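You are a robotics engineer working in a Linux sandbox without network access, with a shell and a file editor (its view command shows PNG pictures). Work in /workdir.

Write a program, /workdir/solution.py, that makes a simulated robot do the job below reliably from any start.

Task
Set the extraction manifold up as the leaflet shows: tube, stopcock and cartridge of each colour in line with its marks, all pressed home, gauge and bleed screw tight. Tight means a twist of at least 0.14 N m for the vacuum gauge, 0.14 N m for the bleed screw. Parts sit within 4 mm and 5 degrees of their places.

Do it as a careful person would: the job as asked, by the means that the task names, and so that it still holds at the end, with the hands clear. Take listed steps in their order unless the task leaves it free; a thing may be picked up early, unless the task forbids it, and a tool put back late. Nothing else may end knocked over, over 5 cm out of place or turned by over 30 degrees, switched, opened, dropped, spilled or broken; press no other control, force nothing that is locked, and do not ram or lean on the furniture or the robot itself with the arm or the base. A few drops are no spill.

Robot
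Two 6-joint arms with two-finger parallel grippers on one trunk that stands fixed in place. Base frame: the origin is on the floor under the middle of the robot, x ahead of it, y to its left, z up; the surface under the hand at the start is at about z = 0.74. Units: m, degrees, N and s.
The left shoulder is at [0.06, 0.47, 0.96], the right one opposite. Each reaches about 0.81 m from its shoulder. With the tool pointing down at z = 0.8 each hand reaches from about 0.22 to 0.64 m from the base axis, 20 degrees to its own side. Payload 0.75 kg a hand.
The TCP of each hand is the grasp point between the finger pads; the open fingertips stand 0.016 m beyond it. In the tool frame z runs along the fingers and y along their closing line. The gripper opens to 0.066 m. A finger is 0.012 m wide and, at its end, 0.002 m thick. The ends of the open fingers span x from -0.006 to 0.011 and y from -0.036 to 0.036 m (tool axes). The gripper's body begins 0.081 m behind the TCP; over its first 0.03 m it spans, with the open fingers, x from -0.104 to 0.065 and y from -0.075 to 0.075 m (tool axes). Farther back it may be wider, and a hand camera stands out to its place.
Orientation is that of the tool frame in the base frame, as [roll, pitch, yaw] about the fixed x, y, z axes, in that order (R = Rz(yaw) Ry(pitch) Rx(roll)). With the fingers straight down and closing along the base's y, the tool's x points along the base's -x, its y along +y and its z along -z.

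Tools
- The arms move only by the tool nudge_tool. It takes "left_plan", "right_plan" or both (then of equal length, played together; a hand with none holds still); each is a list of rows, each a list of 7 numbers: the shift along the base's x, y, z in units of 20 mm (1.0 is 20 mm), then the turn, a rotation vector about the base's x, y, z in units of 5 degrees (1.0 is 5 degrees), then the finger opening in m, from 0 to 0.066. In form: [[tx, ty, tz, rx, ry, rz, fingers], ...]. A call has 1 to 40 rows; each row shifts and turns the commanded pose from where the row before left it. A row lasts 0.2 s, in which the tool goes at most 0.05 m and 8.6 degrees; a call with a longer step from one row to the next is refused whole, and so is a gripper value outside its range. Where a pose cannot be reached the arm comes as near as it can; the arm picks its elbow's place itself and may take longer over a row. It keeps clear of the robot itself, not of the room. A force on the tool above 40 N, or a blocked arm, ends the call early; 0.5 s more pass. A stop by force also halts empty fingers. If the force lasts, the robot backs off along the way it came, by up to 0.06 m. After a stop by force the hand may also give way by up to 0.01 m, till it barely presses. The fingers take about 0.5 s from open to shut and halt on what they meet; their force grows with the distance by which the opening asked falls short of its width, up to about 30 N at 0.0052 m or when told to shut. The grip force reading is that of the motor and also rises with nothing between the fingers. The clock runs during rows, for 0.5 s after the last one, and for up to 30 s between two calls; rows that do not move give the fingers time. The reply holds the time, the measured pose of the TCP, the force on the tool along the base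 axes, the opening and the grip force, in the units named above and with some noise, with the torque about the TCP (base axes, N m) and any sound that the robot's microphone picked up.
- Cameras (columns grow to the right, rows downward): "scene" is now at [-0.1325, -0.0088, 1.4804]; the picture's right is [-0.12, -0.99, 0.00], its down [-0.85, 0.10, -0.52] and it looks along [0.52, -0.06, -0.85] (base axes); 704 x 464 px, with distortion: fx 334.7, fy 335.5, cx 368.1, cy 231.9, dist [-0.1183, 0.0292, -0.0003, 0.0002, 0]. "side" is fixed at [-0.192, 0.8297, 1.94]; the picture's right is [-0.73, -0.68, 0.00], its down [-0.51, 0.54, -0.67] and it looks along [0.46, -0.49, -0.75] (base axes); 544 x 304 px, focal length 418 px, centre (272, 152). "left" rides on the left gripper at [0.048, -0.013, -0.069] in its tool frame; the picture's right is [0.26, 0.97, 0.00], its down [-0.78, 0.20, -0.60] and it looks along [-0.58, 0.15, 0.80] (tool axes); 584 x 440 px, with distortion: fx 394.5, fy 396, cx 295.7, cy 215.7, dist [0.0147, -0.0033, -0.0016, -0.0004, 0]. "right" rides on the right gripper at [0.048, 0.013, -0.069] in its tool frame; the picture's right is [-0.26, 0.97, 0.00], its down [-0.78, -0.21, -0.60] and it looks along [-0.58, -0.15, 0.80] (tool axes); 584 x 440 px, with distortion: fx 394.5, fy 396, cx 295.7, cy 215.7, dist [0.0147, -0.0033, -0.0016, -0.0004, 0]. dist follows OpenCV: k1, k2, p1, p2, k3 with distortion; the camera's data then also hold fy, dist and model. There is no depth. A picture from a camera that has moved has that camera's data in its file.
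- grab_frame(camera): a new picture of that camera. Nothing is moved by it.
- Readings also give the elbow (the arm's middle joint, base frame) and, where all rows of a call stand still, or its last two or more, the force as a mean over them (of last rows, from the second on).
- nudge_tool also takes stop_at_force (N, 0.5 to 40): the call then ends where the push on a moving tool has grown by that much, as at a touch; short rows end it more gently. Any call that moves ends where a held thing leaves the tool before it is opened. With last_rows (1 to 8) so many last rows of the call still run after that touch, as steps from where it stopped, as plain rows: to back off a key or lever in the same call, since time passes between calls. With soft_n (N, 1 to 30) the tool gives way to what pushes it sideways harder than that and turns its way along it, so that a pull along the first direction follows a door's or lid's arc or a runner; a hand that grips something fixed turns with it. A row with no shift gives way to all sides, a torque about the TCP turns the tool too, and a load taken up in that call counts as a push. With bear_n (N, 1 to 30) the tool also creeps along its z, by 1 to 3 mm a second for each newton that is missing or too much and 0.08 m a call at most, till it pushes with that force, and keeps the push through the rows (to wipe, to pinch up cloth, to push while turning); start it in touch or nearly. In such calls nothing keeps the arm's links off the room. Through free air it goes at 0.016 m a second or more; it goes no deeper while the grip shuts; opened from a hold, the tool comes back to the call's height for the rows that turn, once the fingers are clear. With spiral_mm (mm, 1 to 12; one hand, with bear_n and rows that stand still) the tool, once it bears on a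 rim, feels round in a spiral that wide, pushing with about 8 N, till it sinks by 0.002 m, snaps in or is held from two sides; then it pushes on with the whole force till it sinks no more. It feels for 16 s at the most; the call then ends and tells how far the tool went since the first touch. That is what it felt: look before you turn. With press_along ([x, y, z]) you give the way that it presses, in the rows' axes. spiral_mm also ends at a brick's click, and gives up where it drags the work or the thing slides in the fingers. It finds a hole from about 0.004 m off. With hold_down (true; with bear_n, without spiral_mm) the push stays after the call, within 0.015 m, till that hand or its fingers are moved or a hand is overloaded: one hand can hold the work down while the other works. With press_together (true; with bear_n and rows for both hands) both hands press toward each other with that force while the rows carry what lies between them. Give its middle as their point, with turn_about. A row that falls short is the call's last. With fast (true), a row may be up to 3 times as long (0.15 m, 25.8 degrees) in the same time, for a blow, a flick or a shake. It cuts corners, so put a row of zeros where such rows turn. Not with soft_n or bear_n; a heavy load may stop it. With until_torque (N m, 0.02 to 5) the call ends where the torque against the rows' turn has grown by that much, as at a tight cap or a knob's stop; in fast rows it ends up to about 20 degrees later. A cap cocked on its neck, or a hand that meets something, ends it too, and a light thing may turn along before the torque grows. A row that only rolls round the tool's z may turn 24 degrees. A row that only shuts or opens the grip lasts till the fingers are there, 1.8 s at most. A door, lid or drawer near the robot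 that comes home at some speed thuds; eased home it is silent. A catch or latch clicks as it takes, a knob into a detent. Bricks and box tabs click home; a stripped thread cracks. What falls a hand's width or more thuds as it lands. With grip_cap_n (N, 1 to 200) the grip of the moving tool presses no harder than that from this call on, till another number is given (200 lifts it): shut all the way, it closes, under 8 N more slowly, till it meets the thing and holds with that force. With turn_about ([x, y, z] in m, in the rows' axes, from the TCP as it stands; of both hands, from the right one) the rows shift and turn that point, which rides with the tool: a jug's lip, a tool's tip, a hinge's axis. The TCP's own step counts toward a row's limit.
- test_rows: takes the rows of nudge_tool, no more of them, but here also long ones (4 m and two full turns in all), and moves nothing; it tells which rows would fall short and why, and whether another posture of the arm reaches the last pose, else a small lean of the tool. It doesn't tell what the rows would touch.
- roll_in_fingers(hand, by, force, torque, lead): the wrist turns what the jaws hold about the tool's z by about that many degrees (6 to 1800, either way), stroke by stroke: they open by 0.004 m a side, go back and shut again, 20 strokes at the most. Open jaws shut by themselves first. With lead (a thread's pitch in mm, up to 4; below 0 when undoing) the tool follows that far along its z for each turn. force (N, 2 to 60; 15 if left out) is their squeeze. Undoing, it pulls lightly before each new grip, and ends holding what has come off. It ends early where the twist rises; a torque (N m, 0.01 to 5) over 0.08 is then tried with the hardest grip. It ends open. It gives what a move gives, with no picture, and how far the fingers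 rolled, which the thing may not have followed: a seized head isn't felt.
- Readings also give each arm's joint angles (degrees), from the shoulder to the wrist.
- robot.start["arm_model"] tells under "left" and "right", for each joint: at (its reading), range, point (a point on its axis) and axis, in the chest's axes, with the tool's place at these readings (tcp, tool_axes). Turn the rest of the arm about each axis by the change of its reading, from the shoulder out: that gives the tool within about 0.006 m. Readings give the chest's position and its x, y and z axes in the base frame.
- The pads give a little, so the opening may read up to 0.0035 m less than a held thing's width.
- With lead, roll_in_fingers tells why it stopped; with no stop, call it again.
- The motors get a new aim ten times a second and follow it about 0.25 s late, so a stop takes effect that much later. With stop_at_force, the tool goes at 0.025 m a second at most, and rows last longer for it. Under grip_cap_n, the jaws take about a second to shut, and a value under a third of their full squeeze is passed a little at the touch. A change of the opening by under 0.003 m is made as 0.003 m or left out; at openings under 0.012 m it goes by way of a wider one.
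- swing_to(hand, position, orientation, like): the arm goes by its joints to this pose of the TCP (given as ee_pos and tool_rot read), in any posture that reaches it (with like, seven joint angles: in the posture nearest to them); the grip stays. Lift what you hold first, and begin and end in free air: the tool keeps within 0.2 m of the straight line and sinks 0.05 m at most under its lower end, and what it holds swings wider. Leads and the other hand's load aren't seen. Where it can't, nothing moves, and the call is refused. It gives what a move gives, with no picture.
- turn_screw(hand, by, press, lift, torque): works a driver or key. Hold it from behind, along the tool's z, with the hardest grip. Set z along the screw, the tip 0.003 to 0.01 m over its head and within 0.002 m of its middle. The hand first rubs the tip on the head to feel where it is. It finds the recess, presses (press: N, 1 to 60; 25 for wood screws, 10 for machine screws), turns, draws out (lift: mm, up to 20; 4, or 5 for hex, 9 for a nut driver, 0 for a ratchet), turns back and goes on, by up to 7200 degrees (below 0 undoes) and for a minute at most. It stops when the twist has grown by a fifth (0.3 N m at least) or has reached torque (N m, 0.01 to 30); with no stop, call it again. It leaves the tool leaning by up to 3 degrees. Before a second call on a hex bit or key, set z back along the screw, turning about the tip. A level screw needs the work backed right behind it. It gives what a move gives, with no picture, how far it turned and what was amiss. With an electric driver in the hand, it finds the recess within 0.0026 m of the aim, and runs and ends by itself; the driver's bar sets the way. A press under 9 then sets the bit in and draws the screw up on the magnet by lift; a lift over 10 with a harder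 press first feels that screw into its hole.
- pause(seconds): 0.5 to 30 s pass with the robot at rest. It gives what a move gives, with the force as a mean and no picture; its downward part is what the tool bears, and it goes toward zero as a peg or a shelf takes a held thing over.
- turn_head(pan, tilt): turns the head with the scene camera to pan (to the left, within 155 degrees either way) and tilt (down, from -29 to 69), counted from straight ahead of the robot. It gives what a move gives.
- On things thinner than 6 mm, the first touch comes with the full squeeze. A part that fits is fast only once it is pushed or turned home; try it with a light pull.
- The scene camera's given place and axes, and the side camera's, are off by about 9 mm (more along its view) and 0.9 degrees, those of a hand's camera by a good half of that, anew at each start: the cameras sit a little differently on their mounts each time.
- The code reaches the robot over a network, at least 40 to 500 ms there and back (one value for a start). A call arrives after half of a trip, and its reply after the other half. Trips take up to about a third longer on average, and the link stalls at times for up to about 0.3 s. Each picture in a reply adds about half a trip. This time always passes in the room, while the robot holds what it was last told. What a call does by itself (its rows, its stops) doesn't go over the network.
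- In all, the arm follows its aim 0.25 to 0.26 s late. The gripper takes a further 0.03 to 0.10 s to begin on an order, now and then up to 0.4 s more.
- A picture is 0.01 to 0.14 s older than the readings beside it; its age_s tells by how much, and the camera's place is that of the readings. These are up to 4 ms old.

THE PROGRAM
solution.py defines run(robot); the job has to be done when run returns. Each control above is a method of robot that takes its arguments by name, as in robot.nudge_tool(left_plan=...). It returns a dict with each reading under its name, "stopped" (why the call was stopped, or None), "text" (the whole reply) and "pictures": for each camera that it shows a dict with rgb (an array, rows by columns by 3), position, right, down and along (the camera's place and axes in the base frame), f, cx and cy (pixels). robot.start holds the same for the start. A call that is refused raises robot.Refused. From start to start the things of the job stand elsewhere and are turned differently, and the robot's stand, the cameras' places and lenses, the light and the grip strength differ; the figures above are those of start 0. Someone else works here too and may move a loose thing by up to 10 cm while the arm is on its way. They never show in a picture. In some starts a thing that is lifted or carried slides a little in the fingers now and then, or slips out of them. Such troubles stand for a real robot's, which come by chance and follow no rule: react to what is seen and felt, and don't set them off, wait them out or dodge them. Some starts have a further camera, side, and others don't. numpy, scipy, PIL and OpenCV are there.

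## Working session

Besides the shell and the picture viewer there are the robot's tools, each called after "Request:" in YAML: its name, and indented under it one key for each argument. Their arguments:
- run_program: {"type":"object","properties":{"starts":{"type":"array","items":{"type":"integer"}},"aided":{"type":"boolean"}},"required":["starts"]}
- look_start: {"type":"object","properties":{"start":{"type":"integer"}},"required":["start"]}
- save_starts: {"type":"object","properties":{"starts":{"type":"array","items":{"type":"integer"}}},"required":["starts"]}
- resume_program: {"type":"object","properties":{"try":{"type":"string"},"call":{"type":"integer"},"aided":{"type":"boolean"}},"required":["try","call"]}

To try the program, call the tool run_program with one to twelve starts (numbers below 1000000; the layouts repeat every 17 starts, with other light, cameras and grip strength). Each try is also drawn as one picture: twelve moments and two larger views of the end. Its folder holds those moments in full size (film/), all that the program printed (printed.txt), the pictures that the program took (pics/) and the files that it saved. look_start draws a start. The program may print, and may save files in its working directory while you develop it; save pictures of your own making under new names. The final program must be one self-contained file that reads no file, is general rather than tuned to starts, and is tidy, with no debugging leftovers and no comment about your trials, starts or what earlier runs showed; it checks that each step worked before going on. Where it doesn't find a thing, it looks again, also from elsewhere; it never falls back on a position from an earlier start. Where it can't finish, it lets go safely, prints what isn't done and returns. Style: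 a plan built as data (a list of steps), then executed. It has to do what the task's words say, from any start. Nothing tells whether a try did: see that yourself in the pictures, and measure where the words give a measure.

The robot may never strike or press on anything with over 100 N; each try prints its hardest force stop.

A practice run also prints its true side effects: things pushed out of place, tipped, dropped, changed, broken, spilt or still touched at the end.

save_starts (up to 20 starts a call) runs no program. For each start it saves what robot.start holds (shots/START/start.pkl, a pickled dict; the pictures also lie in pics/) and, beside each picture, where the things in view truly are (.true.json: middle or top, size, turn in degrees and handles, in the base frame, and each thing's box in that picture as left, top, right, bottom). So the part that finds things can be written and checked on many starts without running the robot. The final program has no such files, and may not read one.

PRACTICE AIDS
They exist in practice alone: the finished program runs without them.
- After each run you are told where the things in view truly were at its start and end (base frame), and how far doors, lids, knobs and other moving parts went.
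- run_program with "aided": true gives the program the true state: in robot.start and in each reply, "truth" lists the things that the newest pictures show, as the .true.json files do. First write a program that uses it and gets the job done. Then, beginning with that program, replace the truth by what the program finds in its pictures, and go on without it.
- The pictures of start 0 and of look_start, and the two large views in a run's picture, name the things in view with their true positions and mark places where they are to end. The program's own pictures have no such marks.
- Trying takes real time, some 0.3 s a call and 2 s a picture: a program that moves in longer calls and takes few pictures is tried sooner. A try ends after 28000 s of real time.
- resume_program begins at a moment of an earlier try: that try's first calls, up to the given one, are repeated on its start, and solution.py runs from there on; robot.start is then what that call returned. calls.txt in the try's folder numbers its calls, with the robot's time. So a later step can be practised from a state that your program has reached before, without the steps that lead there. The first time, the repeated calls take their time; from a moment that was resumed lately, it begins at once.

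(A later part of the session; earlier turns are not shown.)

```bash
cd /workdir/dev; grep -E "=====|over|load \(|TRUE|PUSH|CHECK lid stop|TOP|snap" /workdir/runs/066_start160/log.txt | cut -c1-200 | tail -80
```

```text
[98 254s] load (0.2 0.2 1.3|0.2 -0.5 0.0) slid (0.2 0.7 1.1|1.5 0.1 -2.0)
[98 254s]    TRUE red stopcock in lid [-73.4  -3.7 128. ] yaw 0.0 tilts 0 1 foot [0.85, 0.886] base [0.44, -0.037, 0.832] -59.0
[99 256s]     nudge r 2 ease<snap_in<insert<deliver  F [-5.1 -8.7 -3.6] w10.6 z888.4
[99 256s]    TRUE red stopcock in lid [-73.4  -3.7 130. ] yaw 0.0 tilts 0 1 foot [0.851, 0.888] base [0.44, -0.037, 0.832] -59.0
[102 259s] CHECK lid stopcock (-0.1 0.1 1.9|-0.2 -0.2 -0.6) s0.88
[102 259s]    TRUE red stopcock in lid [-73.4  -3.7 128. ] yaw 0.0 tilts 0 0 foot [0.85, 0.886] base [0.44, -0.037, 0.832] -59.0
[109 269s]     nudge r 6 push<press_top<insert<deliver  F [ 1.2  2.5 32.2] w0.0 z904.8 heard: snap
[109 269s] TOP 22 True [ 0.   1.3 -0.5]
[112 272s] CHECK lid stopcock (-0.3 0.0 0.7|-0.0 -0.2 -0.1) s0.86
[112 272s]    TRUE red stopcock in lid [-73.9  -4.6 127. ] yaw 0.0 tilts 0 0 foot [0.849, 0.885] base [0.441, -0.037, 0.832] -59.0
[113 275s] ===== yellow stopcock right cost 0.09 tilt 20 head 90 turns 0 0
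[128 304s] over (0, 0) (-0.1 0.2 12.0|-0.0 -0.3 -0.3)
[128 304s]    TRUE yellow stopcock in lid [-40.3  -4.9 139. ] yaw 0.0 tilts 0 1 foot [0.861, 0.897] base [0.441, -0.037, 0.832] -59.0
[129 307s]     nudge r 6 push<snap_in<insert<deliver  F [-4.7 -6.7  3.9] w10.8 z887.6
[130 307s]    fit p52 regard_load<regard_load<glance<snap_in s0.73 w0.62 d1.49 n61 ch [ 0.4 -0.   0.3] [ 1.   0.1 -1.6]
[130 307s]    fit p52 glance<snap_in<insert<deliver s0.80 w0.70 d0.24 n470 ch [ 0.3 -0.7 -0.4] [-0.4  0.1  0. ]
[130 307s] load (0.3 -0.1 1.0|-0.2 0.1 -0.4) slid (0.1 0.7 0.6|1.0 0.1 -1.8)
[130 307s]    TRUE yellow stopcock in lid [-38.9  -4.6 128. ] yaw 0.0 tilts 0 1 foot [0.85, 0.886] base [0.44, -0.037, 0.832] -59.0
[131 309s]     nudge r 2 ease<snap_in<insert<deliver  F [-1.6 -1.8 -1.7] w10.8 z887.8
[131 309s]    TRUE yellow stopcock in lid [-38.9  -4.6 128. ] yaw 0.0 tilts 0 1 foot [0.85, 0.886] base [0.44, -0.037, 0.832] -59.0
[134 312s] CHECK lid stopcock (0.2 0.1 1.3|0.0 0.2 -0.3) s0.87
[134 312s]    TRUE yellow stopcock in lid [-38.9  -4.6 128. ] yaw 0.0 tilts 0 0 foot [0.85, 0.886] base [0.44, -0.037, 0.832] -59.0
[139 320s]     nudge r 6 push<press_top<insert<deliver  F [-4.  -5.2 29.1] w0.0 z904.3 heard: snap
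[139 320s] TOP 22 True [ 0.2  0.3 -1.5]
[142 323s] CHECK lid stopcock (0.1 -0.0 0.5|-0.1 -0.1 -0.3) s0.89
[142 323s]    TRUE yellow stopcock in lid [-40.3  -4.9 127. ] yaw 0.0 tilts 0 0 foot [0.849, 0.885] base [0.441, -0.037, 0.832] -59.0
[143 326s] ===== green stopcock right cost 0.06 tilt 10 head 100 turns 0 0
[160 356s] over (0, 0) (-0.4 -0.5 11.6|-0.3 0.1 -0.2)
[160 356s]    TRUE green stopcock in lid [ -5.8  -5.8 139. ] yaw -1.0 tilts 0 0 foot [0.861, 0.897] base [0.441, -0.037, 0.832] -59.0
[161 358s]     nudge r 6 push<snap_in<insert<deliver  F [-3.  -4.1  4.9] w10.6 z884.8
[162 358s]    fit p63 regard_load<regard_load<glance<snap_in s0.68 w0.53 d1.74 n58 ch [-0.   0.5  0.3] [ 0.8  0.4 -2.8]
[162 358s]    fit p63 glance<snap_in<insert<deliver s0.87 w0.75 d0.17 n471 ch [-0.2 -0.3  0.3] [-0.1  0.3  0.1]
[162 358s] load (0.2 -0.5 0.4|-0.5 -0.1 -0.4) slid (-0.1 0.3 1.4|0.8 0.5 -2.5)
[162 358s]    TRUE green stopcock in lid [ -5.3  -5.  128. ] yaw -1.0 tilts 0 2 foot [0.85, 0.886] base [0.44, -0.037, 0.832] -59.0
[163 360s]     nudge r 2 ease<snap_in<insert<deliver  F [-3.9 -5.2 -3.1] w10.6 z886.5
[163 360s]    TRUE green stopcock in lid [ -6.7  -5.3 130. ] yaw -1.0 tilts 0 2 foot [0.851, 0.888] base [0.441, -0.037, 0.832] -59.0
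[166 363s] CHECK lid stopcock (0.2 0.1 1.3|-0.2 -0.1 5.3) s0.87
[166 363s]    TRUE green stopcock in lid [ -5.3  -5.  128. ] yaw 6.0 tilts 0 0 foot [0.85, 0.886] base [0.441, -0.037, 0.832] -59.0
[171 371s]     nudge r 6 push<press_top<insert<deliver  F [ 1.9  3.1 32.8] w0.0 z903.1 heard: snap
[171 371s] TOP 22 True [ 0.2  1.3 -0.8]
[174 374s] CHECK lid stopcock (0.4 0.0 0.3|-0.1 -0.0 5.4) s0.82
[174 374s]    TRUE green stopcock in lid [ -5.3  -5.  127. ] yaw 6.0 tilts 0 0 foot [0.849, 0.885] base [0.441, -0.037, 0.832] -59.0
[175 377s] ===== blue stopcock right cost 0.03 tilt 10 head 90 turns 0 0
[190 406s] over (0, 0) (-0.1 -0.3 12.2|-0.2 -0.2 0.1)
[190 406s]    TRUE blue stopcock in lid [ 27.8  -6.2 140. ] yaw 0.0 tilts 0 1 foot [0.862, 0.898] base [0.441, -0.037, 0.832] -59.0
[191 408s]     nudge r 6 push<snap_in<insert<deliver  F [ 6.2  6.6 13.5] w10.8 z892.0
[192 408s]    fit p74 regard_load<regard_load<glance<snap_in s0.65 w0.45 d1.72 n60 ch [-0.6  0.5 -0.2] [ 0.5 -0.1  0.2]
[192 408s]    fit p74 glance<snap_in<insert<deliver s0.88 w0.81 d0.18 n527 ch [-0.4 -0.4 -0.3] [-0.4  0.2  0. ]
[192 408s] load (0.0 0.6 5.1|0.2 -0.1 -0.3) slid (0.4 0.2 -1.5|0.6 -0.2 0.3)
[192 408s]    TRUE blue stopcock in lid [ 27.4  -4.8 133. ] yaw 0.0 tilts 0 1 foot [0.855, 0.891] base [0.441, -0.037, 0.832] -59.0
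[193 411s]     nudge r 6 push<snap_in<insert<deliver  F [ 5.4  4.5 15.1] w10.8 z886.8
[193 411s] PUSH 10 False
[194 411s]    fit p75 regard_load<regard_load<glance<snap_in s0.66 w0.47 d1.73 n60 ch [-0.6  0.4 -0.2] [ 0.4 -0.1 -0.5]
[194 411s]    fit p75 glance<snap_in<insert<deliver s0.87 w0.78 d0.18 n537 ch [ 0.3 -0.3 -0.1] [-0.4  0.2 -0. ]
[194 411s] load (0.4 -0.1 0.1|-0.4 -0.2 -0.8) slid (0.4 0.1 -1.5|0.5 -0.2 -0.5)
[194 411s]    TRUE blue stopcock in lid [ 28.3  -5.3 128. ] yaw 0.0 tilts 0 2 foot [0.85, 0.886] base [0.44, -0.037, 0.832] -59.0
[195 413s]     nudge r 2 ease<snap_in<insert<deliver  F [2.1 1.4 0.7] w10.8 z887.2
[195 413s]    TRUE blue stopcock in lid [ 28.3  -5.3 128. ] yaw 0.0 tilts 0 2 foot [0.85, 0.887] base [0.44, -0.037, 0.832] -59.0
[198 416s] CHECK lid stopcock (0.1 0.2 1.3|-0.2 0.1 -0.7) s0.83
[198 416s]    TRUE blue stopcock in lid [ 28.8  -4.5 128. ] yaw 0.0 tilts 0 0 foot [0.85, 0.886] base [0.44, -0.037, 0.832] -59.0
[203 424s]     nudge r 6 push<press_top<insert<deliver  F [ 2.2  1.7 32.3] w0.0 z903.0 heard: snap
[203 424s] TOP 22 True [-0.7  0.7 -0.4]
[206 427s] CHECK lid stopcock (0.1 0.1 0.4|0.0 0.3 -0.1) s0.84
[206 427s]    TRUE blue stopcock in lid [ 28.8  -4.5 127. ] yaw 0.0 tilts 0 0 foot [0.849, 0.885] base [0.44, -0.037, 0.832] -59.0
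[207 430s] ===== purple stopcock right cost 0.03 tilt 10 head 90 turns 0 0
[223 457s] over (0, 0) (0.1 0.8 12.8|0.1 -0.3 -0.2)
[223 457s]    TRUE unseen lid purple stopcock
[224 460s]     nudge r 6 push<snap_in<insert<deliver  F [1.7 2.9 8.4] w10.8 z885.6
[225 460s]    fit p86 regard_load<regard_load<glance<snap_in s0.58 w0.44 d1.72 n60 ch [0.3 0.2 0.1] [ 0.3  0.  -1.1]
[225 460s]    fit p86 glance<snap_in<insert<deliver s0.83 w0.74 d0.20 n508 ch [-0.1 -0.1 -0.2] [-0.3  0.1 -0. ]
[225 460s] load (0.4 -0.8 1.0|-0.6 -0.1 -0.6) slid (0.0 0.3 0.3|0.3 -0.1 -1.0)
[225 460s]    TRUE unseen lid purple stopcock
[226 462s]     nudge r 2 ease<snap_in<insert<deliver  F [-3.2 -2.  -0.7] w10.8 z885.9
[226 462s]    TRUE unseen lid purple stopcock
[229 465s] CHECK lid stopcock (0.3 0.2 1.5|-0.2 0.4 -0.7) s0.77
[229 465s]    TRUE unseen lid purple stopcock
[234 474s]     nudge r 6 push<press_top<insert<deliver  F [ 2.6  2.1 32. ] w0.0 z902.5 heard: snap
[234 474s] TOP 22 True [ 0.5  0.5 -0.7]
[237 477s] CHECK lid stopcock (0.1 0.1 0.4|0.0 0.4 -1.3) s0.75
[237 477s]    TRUE unseen lid purple stopcock
```

```bash
cd /workdir/dev; cat p10_fitter.py
```

```text
# ----------------------------------------------------------------------------------------------
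# Fetching and fitting
# ----------------------------------------------------------------------------------------------

# One way to do an errand: the thing's pose in its source's and its target's axes, and the tool's in its own.
Choice = namedtuple("Choice", "cost hand errand start seat grip")
# The stages of a push fit: how deep it must be by then and how far it must have sunk since the first touch
# (mm), and the force (N) that is tried next. After these, the fingertips press on its top.
STAGES, TOP_PRESSES = ((0.7, -9, 10), (0.7, -9, 16), (2.5, 0.6, 21), (3, 1, 26), (3, 1.5, 0)), (22, 27, 32)
# From what depth on (mm) a push fit is surely in its hole, and what force (N) merely keeps it there.
WELL_IN, TOUCH = 4.5, 5
# Where a part is set down in search of its hole, one try after the other (mm ahead and to the left).
PECKS = ((0, 0), (-1.2, 0), (0, 1.2), (0, -1.2), (1.2, 0), (-1.8, 1.8), (-1.8, -1.8), (-2.8, 0))
# The twist (N m, beyond the wrist's friction) that ends a stroke, that is aimed at, and that will do.
SNUG, TIGHT, TIGHT_ENOUGH = 0.15, 0.24, 0.17
# The camera looks forward past the fingertips, so it sees more of what is below from a little way back.
STEP_BACK = pose((20 * MM, 0, -5 * MM))
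# A load may hide what it is brought to; then the hand steps back and aside for a look (ahead, left, up).
SIDESTEPS = np.array([(0, 0, 0), (-40, 25, 10), (-40, -25, 10)]) * MM
# A load is put back and taken anew once it has swung by so many degrees in the fingers, or after so many attempts
# to fit it; a part that will not go back into its rack either is laid on the bench.
SWUNG, FITTING_ATTEMPTS, STOWING_ATTEMPTS = 15, 3, 2
# By how many degrees a stopcock's handle may point past its mark when it is let go, and in the end.
LINED_UP, IN_LINE = 1.2, 5


class Fitter(Hand):
    """A hand that takes things from their places and fits them."""

    choice, tried, attempts, load_seen = None, (), 0, True

    def send(self, aims, **options):
        stopped = super().send(aims, **options)
        if self.load and not self.opening and self.leeway(HANDLING[self.choice.errand.kind].width) < -3:
            errand, self.load, self.choice = self.choice.errand, None, None
            log('AT', fmt(self.tool)); truth(errand.name)  #D
            self.bench.lose(errand.source, errand.part, self.tool[:3, 3])
            raise Trouble(f"the {errand.name} has slipped out of the fingers")
        return stopped

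    def regard_load(self, picture):
        self.load_seen, errand = super().regard_load(picture), self.choice.errand
        if errand.target and lean_of(self.choice.grip @ self.load.grip) > SWUNG:
            self.choice = self.choice._replace(grip=inverse(self.load.grip))
            if not errand.target.is_rack:
                self.attempts = FITTING_ATTEMPTS
            raise Trouble(f"the {errand.name} has swung in the fingers")

    def cost_at(self, tool, opening, rise=0.04, least=-np.inf):
        """What it costs to come down to a pose with the fingers open; infinite if the arm cannot, or if
        the hand has less room than the least."""
        cost = max(self.strain(tool), self.strain(lift(rise) @ tool))
        for height in (0, 0.012, 0.025, 0.04):
            if np.isfinite(cost):
                gap = self.clearance([lift(height) @ tool], hand_points(opening))
                cost += 0.5 * ramp(gap, 6 * MM, -2 * MM) ** 2 if gap > least else np.inf
        return cost

    def best_turn(self, errand, thing, place, grip, rise):
        """What it costs to hold the errand's thing at a place on another, and that place turned as is best."""
        if not errand.part and thing is errand.target:
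            return max(self.strain(lift(height) @ thing.frame @ place @ grip) for height in (0, rise)), place
        directed, stowed = bool(HANDLING[errand.kind].headings), thing is errand.target and thing.is_rack
        options = []
        for angle in range(-180, 180, 15) if stowed or not directed else (0,):
            turned = place @ planar(0, 0, angle)
            cost = self.cost_at(thing.frame @ turned @ grip, opening_for(errand.kind), rise, -MM if stowed else -np.inf)
            options.append((cost + directed * stowed * abs(angle) / 400, turned))
        return min(options, key=lambda option: option[0])

    def best_seat(self, errand, grip):
        return self.best_turn(errand, errand.target, errand.seat, grip, errand.entry + HOVER / 2)

    def choose(self, errand):
        """The best way for this hand to do an errand."""
        choices, start = [], errand.start
        with errand.source.lacking(errand.part):
            for grip, awkward in grips_for(errand.kind):
                awkward += 0.08 * sum(np.allclose(grip, c.grip) for c in self.tried if c.errand.name == errand.name)
                fetch, turned = self.best_turn(errand, errand.source, start, grip, 0.04)
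                fit, seat = self.best_seat(errand, grip)
                choices.append(Choice(awkward + fetch + fit, self, errand, turned, seat, grip))
        return min(choices, key=lambda choice: choice.cost)

    def sight(self, thing, hover, focus):
        """Goes to where a thing shows well near a pose, and looks at it; returns the picture."""
        place = apply(thing.frame, focus)
        views = [self.vantage(pose(step) @ hover, place + step)[0]
                 for step in apply(planar(0, 0, heading_of(hover)), SIDESTEPS[:3 if self.load else 1])]
        for view in views:
            self.travel(view)
            with suppress(Lost):
                picture = self.look(thing, focus, first=True)
                if view is not views[0]:
                    self.travel(views[0])
                return picture
        raise Lost(thing)

    def descend(self, thing, goal, focus, heights, point, within=1.3 * MM):
        """Comes down toward the pose goal() by three heights over it, with a look at the thing from the last two."""
        over = self.vantage(lift(heights[0]) @ goal(), apply(thing.frame, focus))[1]
        level = lift(max((over - self.tool)[2, 3], 0)) @ self.tool
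        self.line_up(thing, lambda: lift(heights[1]) @ goal(), focus, point, 4 * MM, (level, over))
        self.line_up(thing, lambda: lift(heights[2]) @ goal(), focus, point, within)

    def line_up(self, thing, goal, focus, point, within, way=()):
        """Moves and looks by turns until a point of the tool is where the pose goal() puts it."""
        for attempt in range(5):
            self.go(*(() if attempt else way), goal(), within=within, step=10 * MM, point=point)
            self.look(thing, focus)
            if self.miss(goal(), point) < within * (1 + 0.3 * attempt):
                return
            if self.resting and attempt:
                break
        raise Trouble(f"the {self.side} hand does not get into line with the {thing.name}")

    def leeway(self, width):
        """By how many mm the fingers stand wider than they should round a thing of some width."""
        return self.width / MM + 1.5 - width

    def close_on(self, name, width, leeway=3):
        opening = self.opening
        self.grip(0)
        if not -3 < self.leeway(width) < leeway:
            self.grip(opening)
            raise Trouble(f"the {name} is not between the fingers")

    def rise(self, height=0.05):
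        self.go(self.within_reach(lift(height) @ self.tool), step=10 * MM, within=12 * MM)

    def lower(self, target):
        """Goes gently down to a pose that something may keep it from."""
        self.glide(target, step=5 * MM, free=False)

    def let_go(self, opening, height=0.05, back=0.0):
        self.grip(opening)
        self.load = self.choice = None
        if back:
            self.lower(self.within_reach(self.tool @ lift(-back)))
        self.rise(height)

    def fetch(self, choice):
        errand, source, start = choice.errand, choice.errand.source, choice.start
        focus, astray = apply(start @ choice.grip, PAD), source is self.bench.stray
        if not np.isfinite(choice.cost):
            raise Trouble(f"no hand reaches both the {errand.name} and its seat")

        def goal():
            return source.frame @ start @ choice.grip

        self.opening, self.tried = opening_for(errand.kind, start), (*self.tried, choice)
        picture = self.sight(source, lift(0.065) @ goal(), focus)
        if source.is_rack:
            start = self.askew(picture, source, errand.part) @ start
        self.descend(source, goal, focus, (0.065, 0.035, 0), PAD, (2 if astray else 1.3) * MM)
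        grip = inverse(self.tool) @ source.frame @ start
        try:
            self.close_on(errand.name, HANDLING[errand.kind].width, 6.5 if astray else 3)
        except Trouble:
            self.bench.lose(source, errand.part, self.tool[:3, 3])
            raise
        if errand.part:
            model = Model(part_solids(errand.part))
            del source.holds[errand.part]
        else:
            model, source.frame = source.model, None
        self.load, self.choice, self.attempts = Load(model, grip, grip, SPINS.get(errand.kind, ())), choice, 0
        self.rise()
        self.regard_load(self.picture())
        if astray and not self.load_seen:
            self.set_down(source.frame if errand.part else errand.seat)
            raise Trouble(f"the {errand.name} does not sit well in the fingers")

    def askew(self, picture, rack, part):
        """The change, in its rack's axes, by which a part leans or is turned there, if that is to be seen."""
        seat, off = rack.seat(part), self.stance(picture, rack, part, (1, 1, 2, 4, 4, 8))
        if off is None:
            return np.eye(4)
        if abs(yaw_of(off)) > 10:
            rack.holds[part] = seat_of(part, seat @ planar(0, 0, yaw_of(off)))
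            raise Moved(f"the {part.colour} {part.kind} has turned")
        leans = np.linalg.norm(apply(off, UP * HANDLING[part.kind].height * MM)[:2]) > 1.5 * MM
        return seat @ off @ inverse(seat) if leans or abs(yaw_of(off)) > 4 else np.eye(4)

    def set_down(self, frame):
        """Sets the load down anyhow and draws the fingers back; it is a stray until it has been looked at."""
        errand = self.choice.errand
        log('SPOT', fmt(frame))  #D
        self.travel(lift(0.025) @ frame @ inverse(self.load.grip))
        self.regard_load(self.picture())
        self.lower(lift(-2 * MM) @ frame @ inverse(self.load.grip))
        self.ease()
        self.bench.lose(errand.source, errand.part, frame[:3, 3])
        self.let_go(opening_for(errand.kind), back=0.045)

    def lay_down(self):
        """Sets the load down where it was meant to lie, or else on a free part of the bench."""
        errand, grip = self.choice.errand, inverse(self.load.grip)
        if not errand.target:
            return self.set_down(errand.seat)
        spots = lying_spots(self.bench, self, errand.kind) if errand.part else free_spots(self.bench, self, grip)
        if not spots:
            raise Trouble("there is no free place on the bench")
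        self.set_down(spots[0][1])

    def put_back(self):
        """Gets rid of the load: a part goes back into its rack if it can, and anything else onto the bench."""
        errand, grip = self.choice.errand, inverse(self.load.grip)
        if errand.source.is_rack and self.load_seen:
            self.attempts = self.attempts + 1 if errand.target.is_rack else 1
            returns = [errand._replace(target=rack, seat=slot) for rack, slot in self.bench.slots(errand.part)]
            cost, seat, errand = min(((*self.best_seat(back, grip), back) for back in returns), key=lambda way: way[0])
            self.choice = self.choice._replace(errand=errand, grip=grip)
            if np.isfinite(cost) and self.attempts <= STOWING_ATTEMPTS:
                return self.insert(errand.target, seat)
        self.lay_down()

    def load_over(self, frame):
        """How high the load is seen to be over the given pose."""
        self.regard_load(self.picture())
        log('load', fmt(inverse(frame) @ self.tool @ self.load.grip), 'slid', fmt(self.choice.grip @ self.load.grip))  #D
        return (self.tool @ self.load.grip - frame)[2, 3] if self.load_seen else np.inf

    def insert(self, target, seat):
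        """Lowers the part in the hand into its hole, makes it fast there as its kind needs, and leaves it."""
        errand, shift = self.choice.errand, PECKS[0]
        enter = self.snap_in if errand.kind in BANDS else self.thread_in
        if errand.kind == "tube" or target.is_rack:
            enter = self.slide_in
        mouth, heights = seat[:3, 3] + UP * errand.entry, errand.entry + np.array([HOVER, 15 * MM, 4 * MM])

        def goal():
            tool = target.frame @ seat @ inverse(self.load.grip)
            return pose(apply(planar(0, 0, heading_of(tool)), np.r_[shift, 0] * MM)) @ tool

        self.sight(target, lift(heights[0]) @ goal(), mouth)
        self.descend(target, goal, mouth, heights, self.load.grip[:3, 3])
        self.snapped = False
        for shift in PECKS:
            if shift != PECKS[0]:
                self.line_up(target, lambda: lift(heights[2]) @ goal(), mouth, self.load.grip[:3, 3], 1.3 * MM)
            if not self.load_seen:
                self.attempts = FITTING_ATTEMPTS
                raise Trouble(f"the {errand.name} cannot be made out in the fingers")
            log('over', shift, fmt(inverse(target.frame @ seat) @ self.tool @ self.load.grip)); rel(target.name, errand.name)  #D
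            if enter(errand, seat, goal()):
                break
        else:
            raise Trouble(f"the {errand.name} does not go into its hole")
        rel(target.name, errand.name)  #D
        target.holds[errand.part] = seat_of(errand.part, seat)
        self.let_go(opening_for(errand.kind), 0.025)
        off = self.check_part(target, errand.part)
        if off is None:
            self.travel(self.vantage(self.tool, apply(target.frame, mouth))[0])
            off = self.check_part(target, errand.part)
        if off is None:
            self.bench.lose(target, errand.part, apply(target.frame, mouth))
            raise Trouble(f"the {errand.name} has not stayed in its place")
        rel(target.name, errand.name)  #D
        if enter == self.snap_in and not self.snapped:
            off = self.press_top(target, errand.part)
            rel(target.name, errand.name)  #D
        if errand.kind == "stopcock" and not target.is_rack and off is not None and abs(yaw_of(off)) > IN_LINE:
            print(f"Not done: the {errand.name} is in its hole, but {abs(yaw_of(off)):.0f} degrees out of line")
        self.rise(0.025)

    def slide_in(self, errand, seat, goal):
        """Lowers a loose fit through its mouth and down to its seat; tells whether it got there."""
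        for height, allowed in ((max(errand.entry - 12 * MM, 0), errand.entry - 4 * MM), (-1.5 * MM, 4.5 * MM)):
            self.lower(lift(height) @ goal)
            if self.load_over(errand.target.frame @ seat) > allowed:
                self.lower(lift(errand.entry + 5 * MM) @ goal)
                return False
        self.ease()
        return True

    def snap_in(self, errand, seat, goal):
        """Sets a push fit on its hole; if it enters, presses it upright, harder and harder until it snaps home.
        A stopcock would turn if it slid between the pads, so once it is well in, it is only lined up.
        Tells whether the part has entered."""
        target, depths = errand.target, []
        self.push(lift(errand.entry - 2 * MM) @ goal, TOUCH)
        for deep, sunk, force in STAGES:
            if self.snapped:
                break
            self.glance(target, seat[:3, 3] + UP * errand.entry)
            off = inverse(target.frame @ seat) @ self.tool @ self.load.grip
            log('load', fmt(off), 'slid', fmt(self.choice.grip @ self.load.grip)); rel(target.name, errand.name)  #D
            depths.append((errand.entry - off[2, 3]) / MM)
            entered = depths[-1] > min(WELL_IN, max(deep, depths[0] + sunk))
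            if not entered and not self.tug(target, seat):
                return False
            if errand.kind == "stopcock" and depths[-1] > WELL_IN:
                if abs(yaw_of(off)) < LINED_UP:
                    break
                force = TOUCH
            if force:
                self.push(lift(off[2, 3]) @ target.frame @ seat @ inverse(self.load.grip), force)
                log('PUSH', force, self.snapped)  #D
        self.ease()
        return True

    def thread_in(self, errand, seat, goal):
        """Sets a screw on its hole and gives it a short turn; tells whether the thread has caught."""
        self.lower(lift(-3 * MM) @ goal)
        self.load_over(errand.target.frame @ seat)  #D
        axis = pose((errand.target.frame @ seat)[:3, 3])
        self.lower(axis @ planar(0, 0, -25) @ inverse(axis) @ lift(-3 * MM) @ goal)
        caught = self.tug(errand.target, seat)
        if caught:
            self.ease()
        return caught

    def tug(self, target, seat):
        """Pulls the part up out of its hole. If its target is seen to come along instead, it sets both down
        again and returns True."""
        before, stood = self.tool, self.tool @ self.load.grip
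        for height in (10 * MM, 15 * MM, 20 * MM):
            self.lower(lift(height) @ before)
            picture, risen = self.picture(), (self.tool - before)[2, 3]
            self.regard_load(picture)
            fit = Fit(picture, target.model, self.scene(target.model), lift(risen / 2) @ target.frame,
                      (1, 1, 5, 1.3, 1.3, 0.5), seat[:3, 3], (24, 8, 4))
            log('TUG', 'risen %.1f lid %.1f' % (risen * 1e3, risen * 500 + fit.change[2] * 1e3), fmt(inverse(fit.frame @ seat) @ self.tool @ self.load.grip))  #D
            if fit.support > 0.4 and risen / 2 + fit.change[2] > max(2 * MM, risen / 3):
                break
            above = (self.tool @ self.load.grip - fit.frame @ seat)[2, 3]
            if fit.support <= 0.4 or above > self.choice.errand.entry + 2 * MM:
                return False
        self.push(stood @ inverse(self.load.grip), 5)
        return True

    def press_top(self, lid, part):
        """Presses a push fit that stands in its hole home with the tips of the shut fingers. Returns how it
        then stands to its seat, if that is to be seen."""
        top = apply(lid.seat(part), UP * Model(part_solids(part)).corners[:, 2].max())
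        tilt = 180 - lean_of(self.tool)
        tips = np.array([3.5 + min(tilt, 5), 0, 16]) * MM
        rotation = self.tool[:3, :3]

        def goal():
            return pose(apply(lid.frame, top), rotation) @ pose(-tips)

        self.go(lift(0.015) @ goal(), step=10 * MM, within=4 * MM)
        self.grip(0)
        for force in TOP_PRESSES:
            self.line_up(lid, lambda: lift(5 * MM) @ goal(), top, tips, 1.3 * MM)
            stopped = self.push(goal(), force)
            log('TOP', force, self.snapped, (self.tool - goal())[:3, 3].round(4) * 1e3)  #D
            if self.snapped or stopped:
                break
        self.rise(0.015)
        self.grip(opening_for(part.kind))
        off = self.check_part(lid, part)
        if not self.snapped and (off is None or off[2, 3] > 2.5 * MM):
            self.bench.lose(lid, part, apply(lid.frame, top))
            raise Trouble(f"the {part.colour} {part.kind} does not go home")
        return off

    def check_part(self, thing, part):
        """How a part that has been left stands to its seat; None if it is not seen there."""
        place = thing.seat(part)[:3, 3]
        with thing.lacking(part):
            picture = self.glance(thing, place).matches.picture
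        return self.stance(picture, thing, part, (1, 1, 4, 2, 2, 8))

    def tighten(self, lid, part):
        """Turns a screw that stands in its thread, stroke by stroke, until it is tight."""
        handling, x = HANDLING[part.kind], lid.holds[part][0]
        heading = self.bearing(apply(lid.frame, (x * MM, 0, 0))) + 80 - yaw_of(lid.frame)
        grip, focus = tool_pose(UP * (handling.height + 5) * MM, heading), apply(lid.seat(part), UP * 0.03)

        def goal():
            return lid.frame @ lid.seat(part) @ grip

        self.opening, frictions, nips = handling.opening * MM, [], 0
        self.sight(lid, lift(0.06) @ goal(), focus)
        self.descend(lid, goal, focus, (0.06, 0.03, 0), PAD)
        for _ in range(24):
            self.close_on(part.kind, handling.width)
            stopped, twist = self.roll(range(4, 161, 4), force=2, until_torque=SNUG)
            friction = np.median(frictions or [0.06])
            log('STROKE %.2f' % twist, 'z%.1f' % lid.holds[part][1], bool(stopped))  #D
            if stopped or twist > friction + SNUG:
                tight = self.nip(friction) > TIGHT_ENOUGH
            else:
                tight, frictions = False, frictions + [twist]
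            self.grip(handling.opening * MM)
            self.go(goal(), within=2.5 * MM)
            off = self.check_part(lid, part)
            if off is not None:
                lid.holds[part] = (x, lid.holds[part][1] + 0.7 * off[2, 3] / MM)
            if tight and lid.holds[part][1] < THREAD_END + 2.5:
                lid.holds[part] = (x, THREAD_END)
                return self.rise()
            nips += tight
            if nips > 2:
                break
            if self.miss(goal()) > 1.7 * MM:
                self.go(goal(), within=1.7 * MM)
        raise Trouble(f"the {part.kind} does not come tight in its seat")

    def nip(self, friction):
        """Turns on in small steps; returns the twist that the screw has taken."""
        twists = [self.roll([3] * 3)[1] - friction]
        while len(twists) < 9 and np.mean(twists[-2:]) < TIGHT or len(twists) < 2:
            twists.append(self.roll([3] * 3)[1] - friction)
        log('NIP', np.round(twists, 2), 'friction %.2f' % friction)  #D
        return np.mean(twists[-2:])

    def limb(self, tool):
        """Points along the gripper and the forearm."""
        body, wrist = apply(tool, [-UP * 0.09, -UP * self.linkage.hand])
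        return np.vstack([np.linspace(body, wrist, 4), np.linspace(wrist, self.linkage.shoulder + UP * 0.25, 8)])

    def viewpoints(self, thing, height, distances, shunned=None):
        """Poses from which all of a thing shows, the best first; they keep away from the shunned points."""
        place, rated = thing.frame[:3, 3] + UP * height, []
        for swing, tilt, distance in product(range(-80, 81, 20), (30, 20, 10), distances):
            heading = self.bearing(place) + swing
            end_on = np.cos(np.radians(heading - yaw_of(thing.frame))) ** 2
            view = self.view(place - apply(planar(0, 0, heading), (0.05 * end_on, 0, 0)), heading, tilt, distance)
            cost = self.strain(view) + abs(swing) / 250 - tilt / 100 + distance + 0.4 * end_on
            if shunned is not None and cdist(self.limb(view), shunned).min() < 0.25:
                continue
            if np.isfinite(cost):
                rated.append((cost, heading, view))
        while rated:
            _, heading, view = min(rated, key=lambda rating: rating[0])
            rated = [rating for rating in rated if abs(rating[1] - heading) > 1]
            yield view

    def seek(self, thing, manner=FIRST_LOOK):
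        """Where a thing is, from a view of all of it."""
        if not self.load:
            self.opening = WIDEST
        for view in islice(self.viewpoints(thing, 0.04, (0.3, 0.34)), 3):
            self.travel(view, within=10 * MM)
            fit = self.find(self.picture(), thing, manner=manner)
            if fit:
                return fit.frame
        raise Lost(thing)

    def inspect(self, thing):
        self.settle(thing, self.seek(thing))

    def overlooks(self, place, distance, swings):
        """Poses from which a place shows from one side after the other."""
        for swing in swings:
            rated = []
            for tilt in (-15, 0, 15, 30):
                view = self.view(place, self.bearing(place) + swing, tilt, distance)
                for _ in range(15):
                    if self.clearance([view], hand_points(WIDEST)) < 0.04:
                        view = lift(0.01) @ view
                rated.append((self.strain(view) + abs(tilt - 15) / 100, view))
            cost, view = min(rated, key=lambda rating: rating[0])
            if np.isfinite(cost):
                yield view

    def surplus(self, place):
        """What shows from here beyond the map, which is first brought up to date round a place."""
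        picture = self.picture()
        for thing in self.bench.things:
            near = np.linalg.norm(thing.frame[:3, 3] - place) < 0.2
            if near and thing is thing.stack[-1] and thing is not self.bench.leaflet:
                fit = Fit(picture, thing.model, self.scene(thing.model), thing.frame, **FIRST_LOOK)
                if sound(fit):
                    thing.move_to(fit.frame)
        return Surplus(picture, self.scene(None), self.bench)

    def watch(self, holder, tank, earlier):
        """From where it is, sees how the other hand's load stands to the tank, or else to the carrier in that,
        and places the tank on the map accordingly. Returns where it sees the tank, which it may have seen from
        here before, or None."""
        picture, (model, grip, *_) = self.picture(), holder.load
        grasp = fingers(holder.width)
        load = Fit(picture, model, self.scene(None) + [(grasp, holder.tool)], holder.tool @ grip,
                   (5, 5, 5, 1.5, 1.5, 2), inverse(grip)[:3, 3], (20, 8, 4))
        others = [(model, load.frame), (grasp, load.frame @ inverse(grip))]
        for thing in tank.stack if sound(load) else ():
            over = lift(STACKING[thing.name])
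            rim = UP * TANK_RIM * MM - over[:3, 3]
            fit = earlier is not None and Fit(picture, thing.model, self.scene(thing.model) + others, earlier @ over,
                                              pivot=rim, **NEXT_LOOK)
            if not (fit and sound(fit)):
                fit = self.find(picture, thing, rim, FIRST_LOOK, others)
            if fit:
                log('link', thing.name, (load.change[:3] * 1e3).round(1), 'rel', fmt(over @ inverse(fit.frame) @ load.frame)); rel('tank', holder.choice.errand.kind)  #D
                if holder.settle(thing, holder.tool @ grip @ inverse(load.frame) @ fit.frame, rim) > MOVED:
                    raise Moved("the tank has moved")
                return fit.frame @ inverse(over)
        return None

    def shift_tank(self, tank, wall, frames):
        """Takes the open tank by a wall and carries it, just off the bench, through the frames."""
        frames = [tank.frame] + frames[1:]
        grips = [held_at((wall.x, wall.y, WALL_HEIGHT), wall.heading, tilt) for tilt in np.linspace(0, wall.tilt, 5)]
        grip = min(grips, key=lambda grip: 0.1 * (1 + grip[2, 2]) / 0.25 + max(
            stretch_cost(self.stretch(lift(0.02) @ frame @ grip)) for frame in frames))
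        self.opening = 26 * MM
        self.travel(self.within_reach(lift(0.06) @ tank.frame @ grip @ STEP_BACK))
        marker = tank.stack[-1]
        fit = Fit(self.picture(), marker.model, self.scene(marker.model), marker.frame, **FIRST_LOOK)
        if fit.support < 0.5 or self.settle(marker, fit.frame) > MOVED:
            raise Lost(marker)
        self.go(lift(0.025) @ tank.frame @ grip, step=10 * MM, within=3 * MM)
        self.go(tank.frame @ grip, step=10 * MM)
        self.close_on("tank's wall", 6.5)
        if self.glide(*[lift(0.02) @ frame @ grip for frame in frames], step=10 * MM, free=False):
            reached = self.tool @ inverse(grip)
            frames.append(planar(*reached[:2, 3], yaw_of(reached), BENCH))
        self.lower(frames[-1] @ grip)
        self.ease()
        tank.move_to(self.tool @ inverse(grip))
        self.let_go(22 * MM)
        self.inspect(tank.stack[-1])
        log('goal', fmt(frames[-1]), 'tank', fmt(tank.frame)); truth('tank')  #D
```

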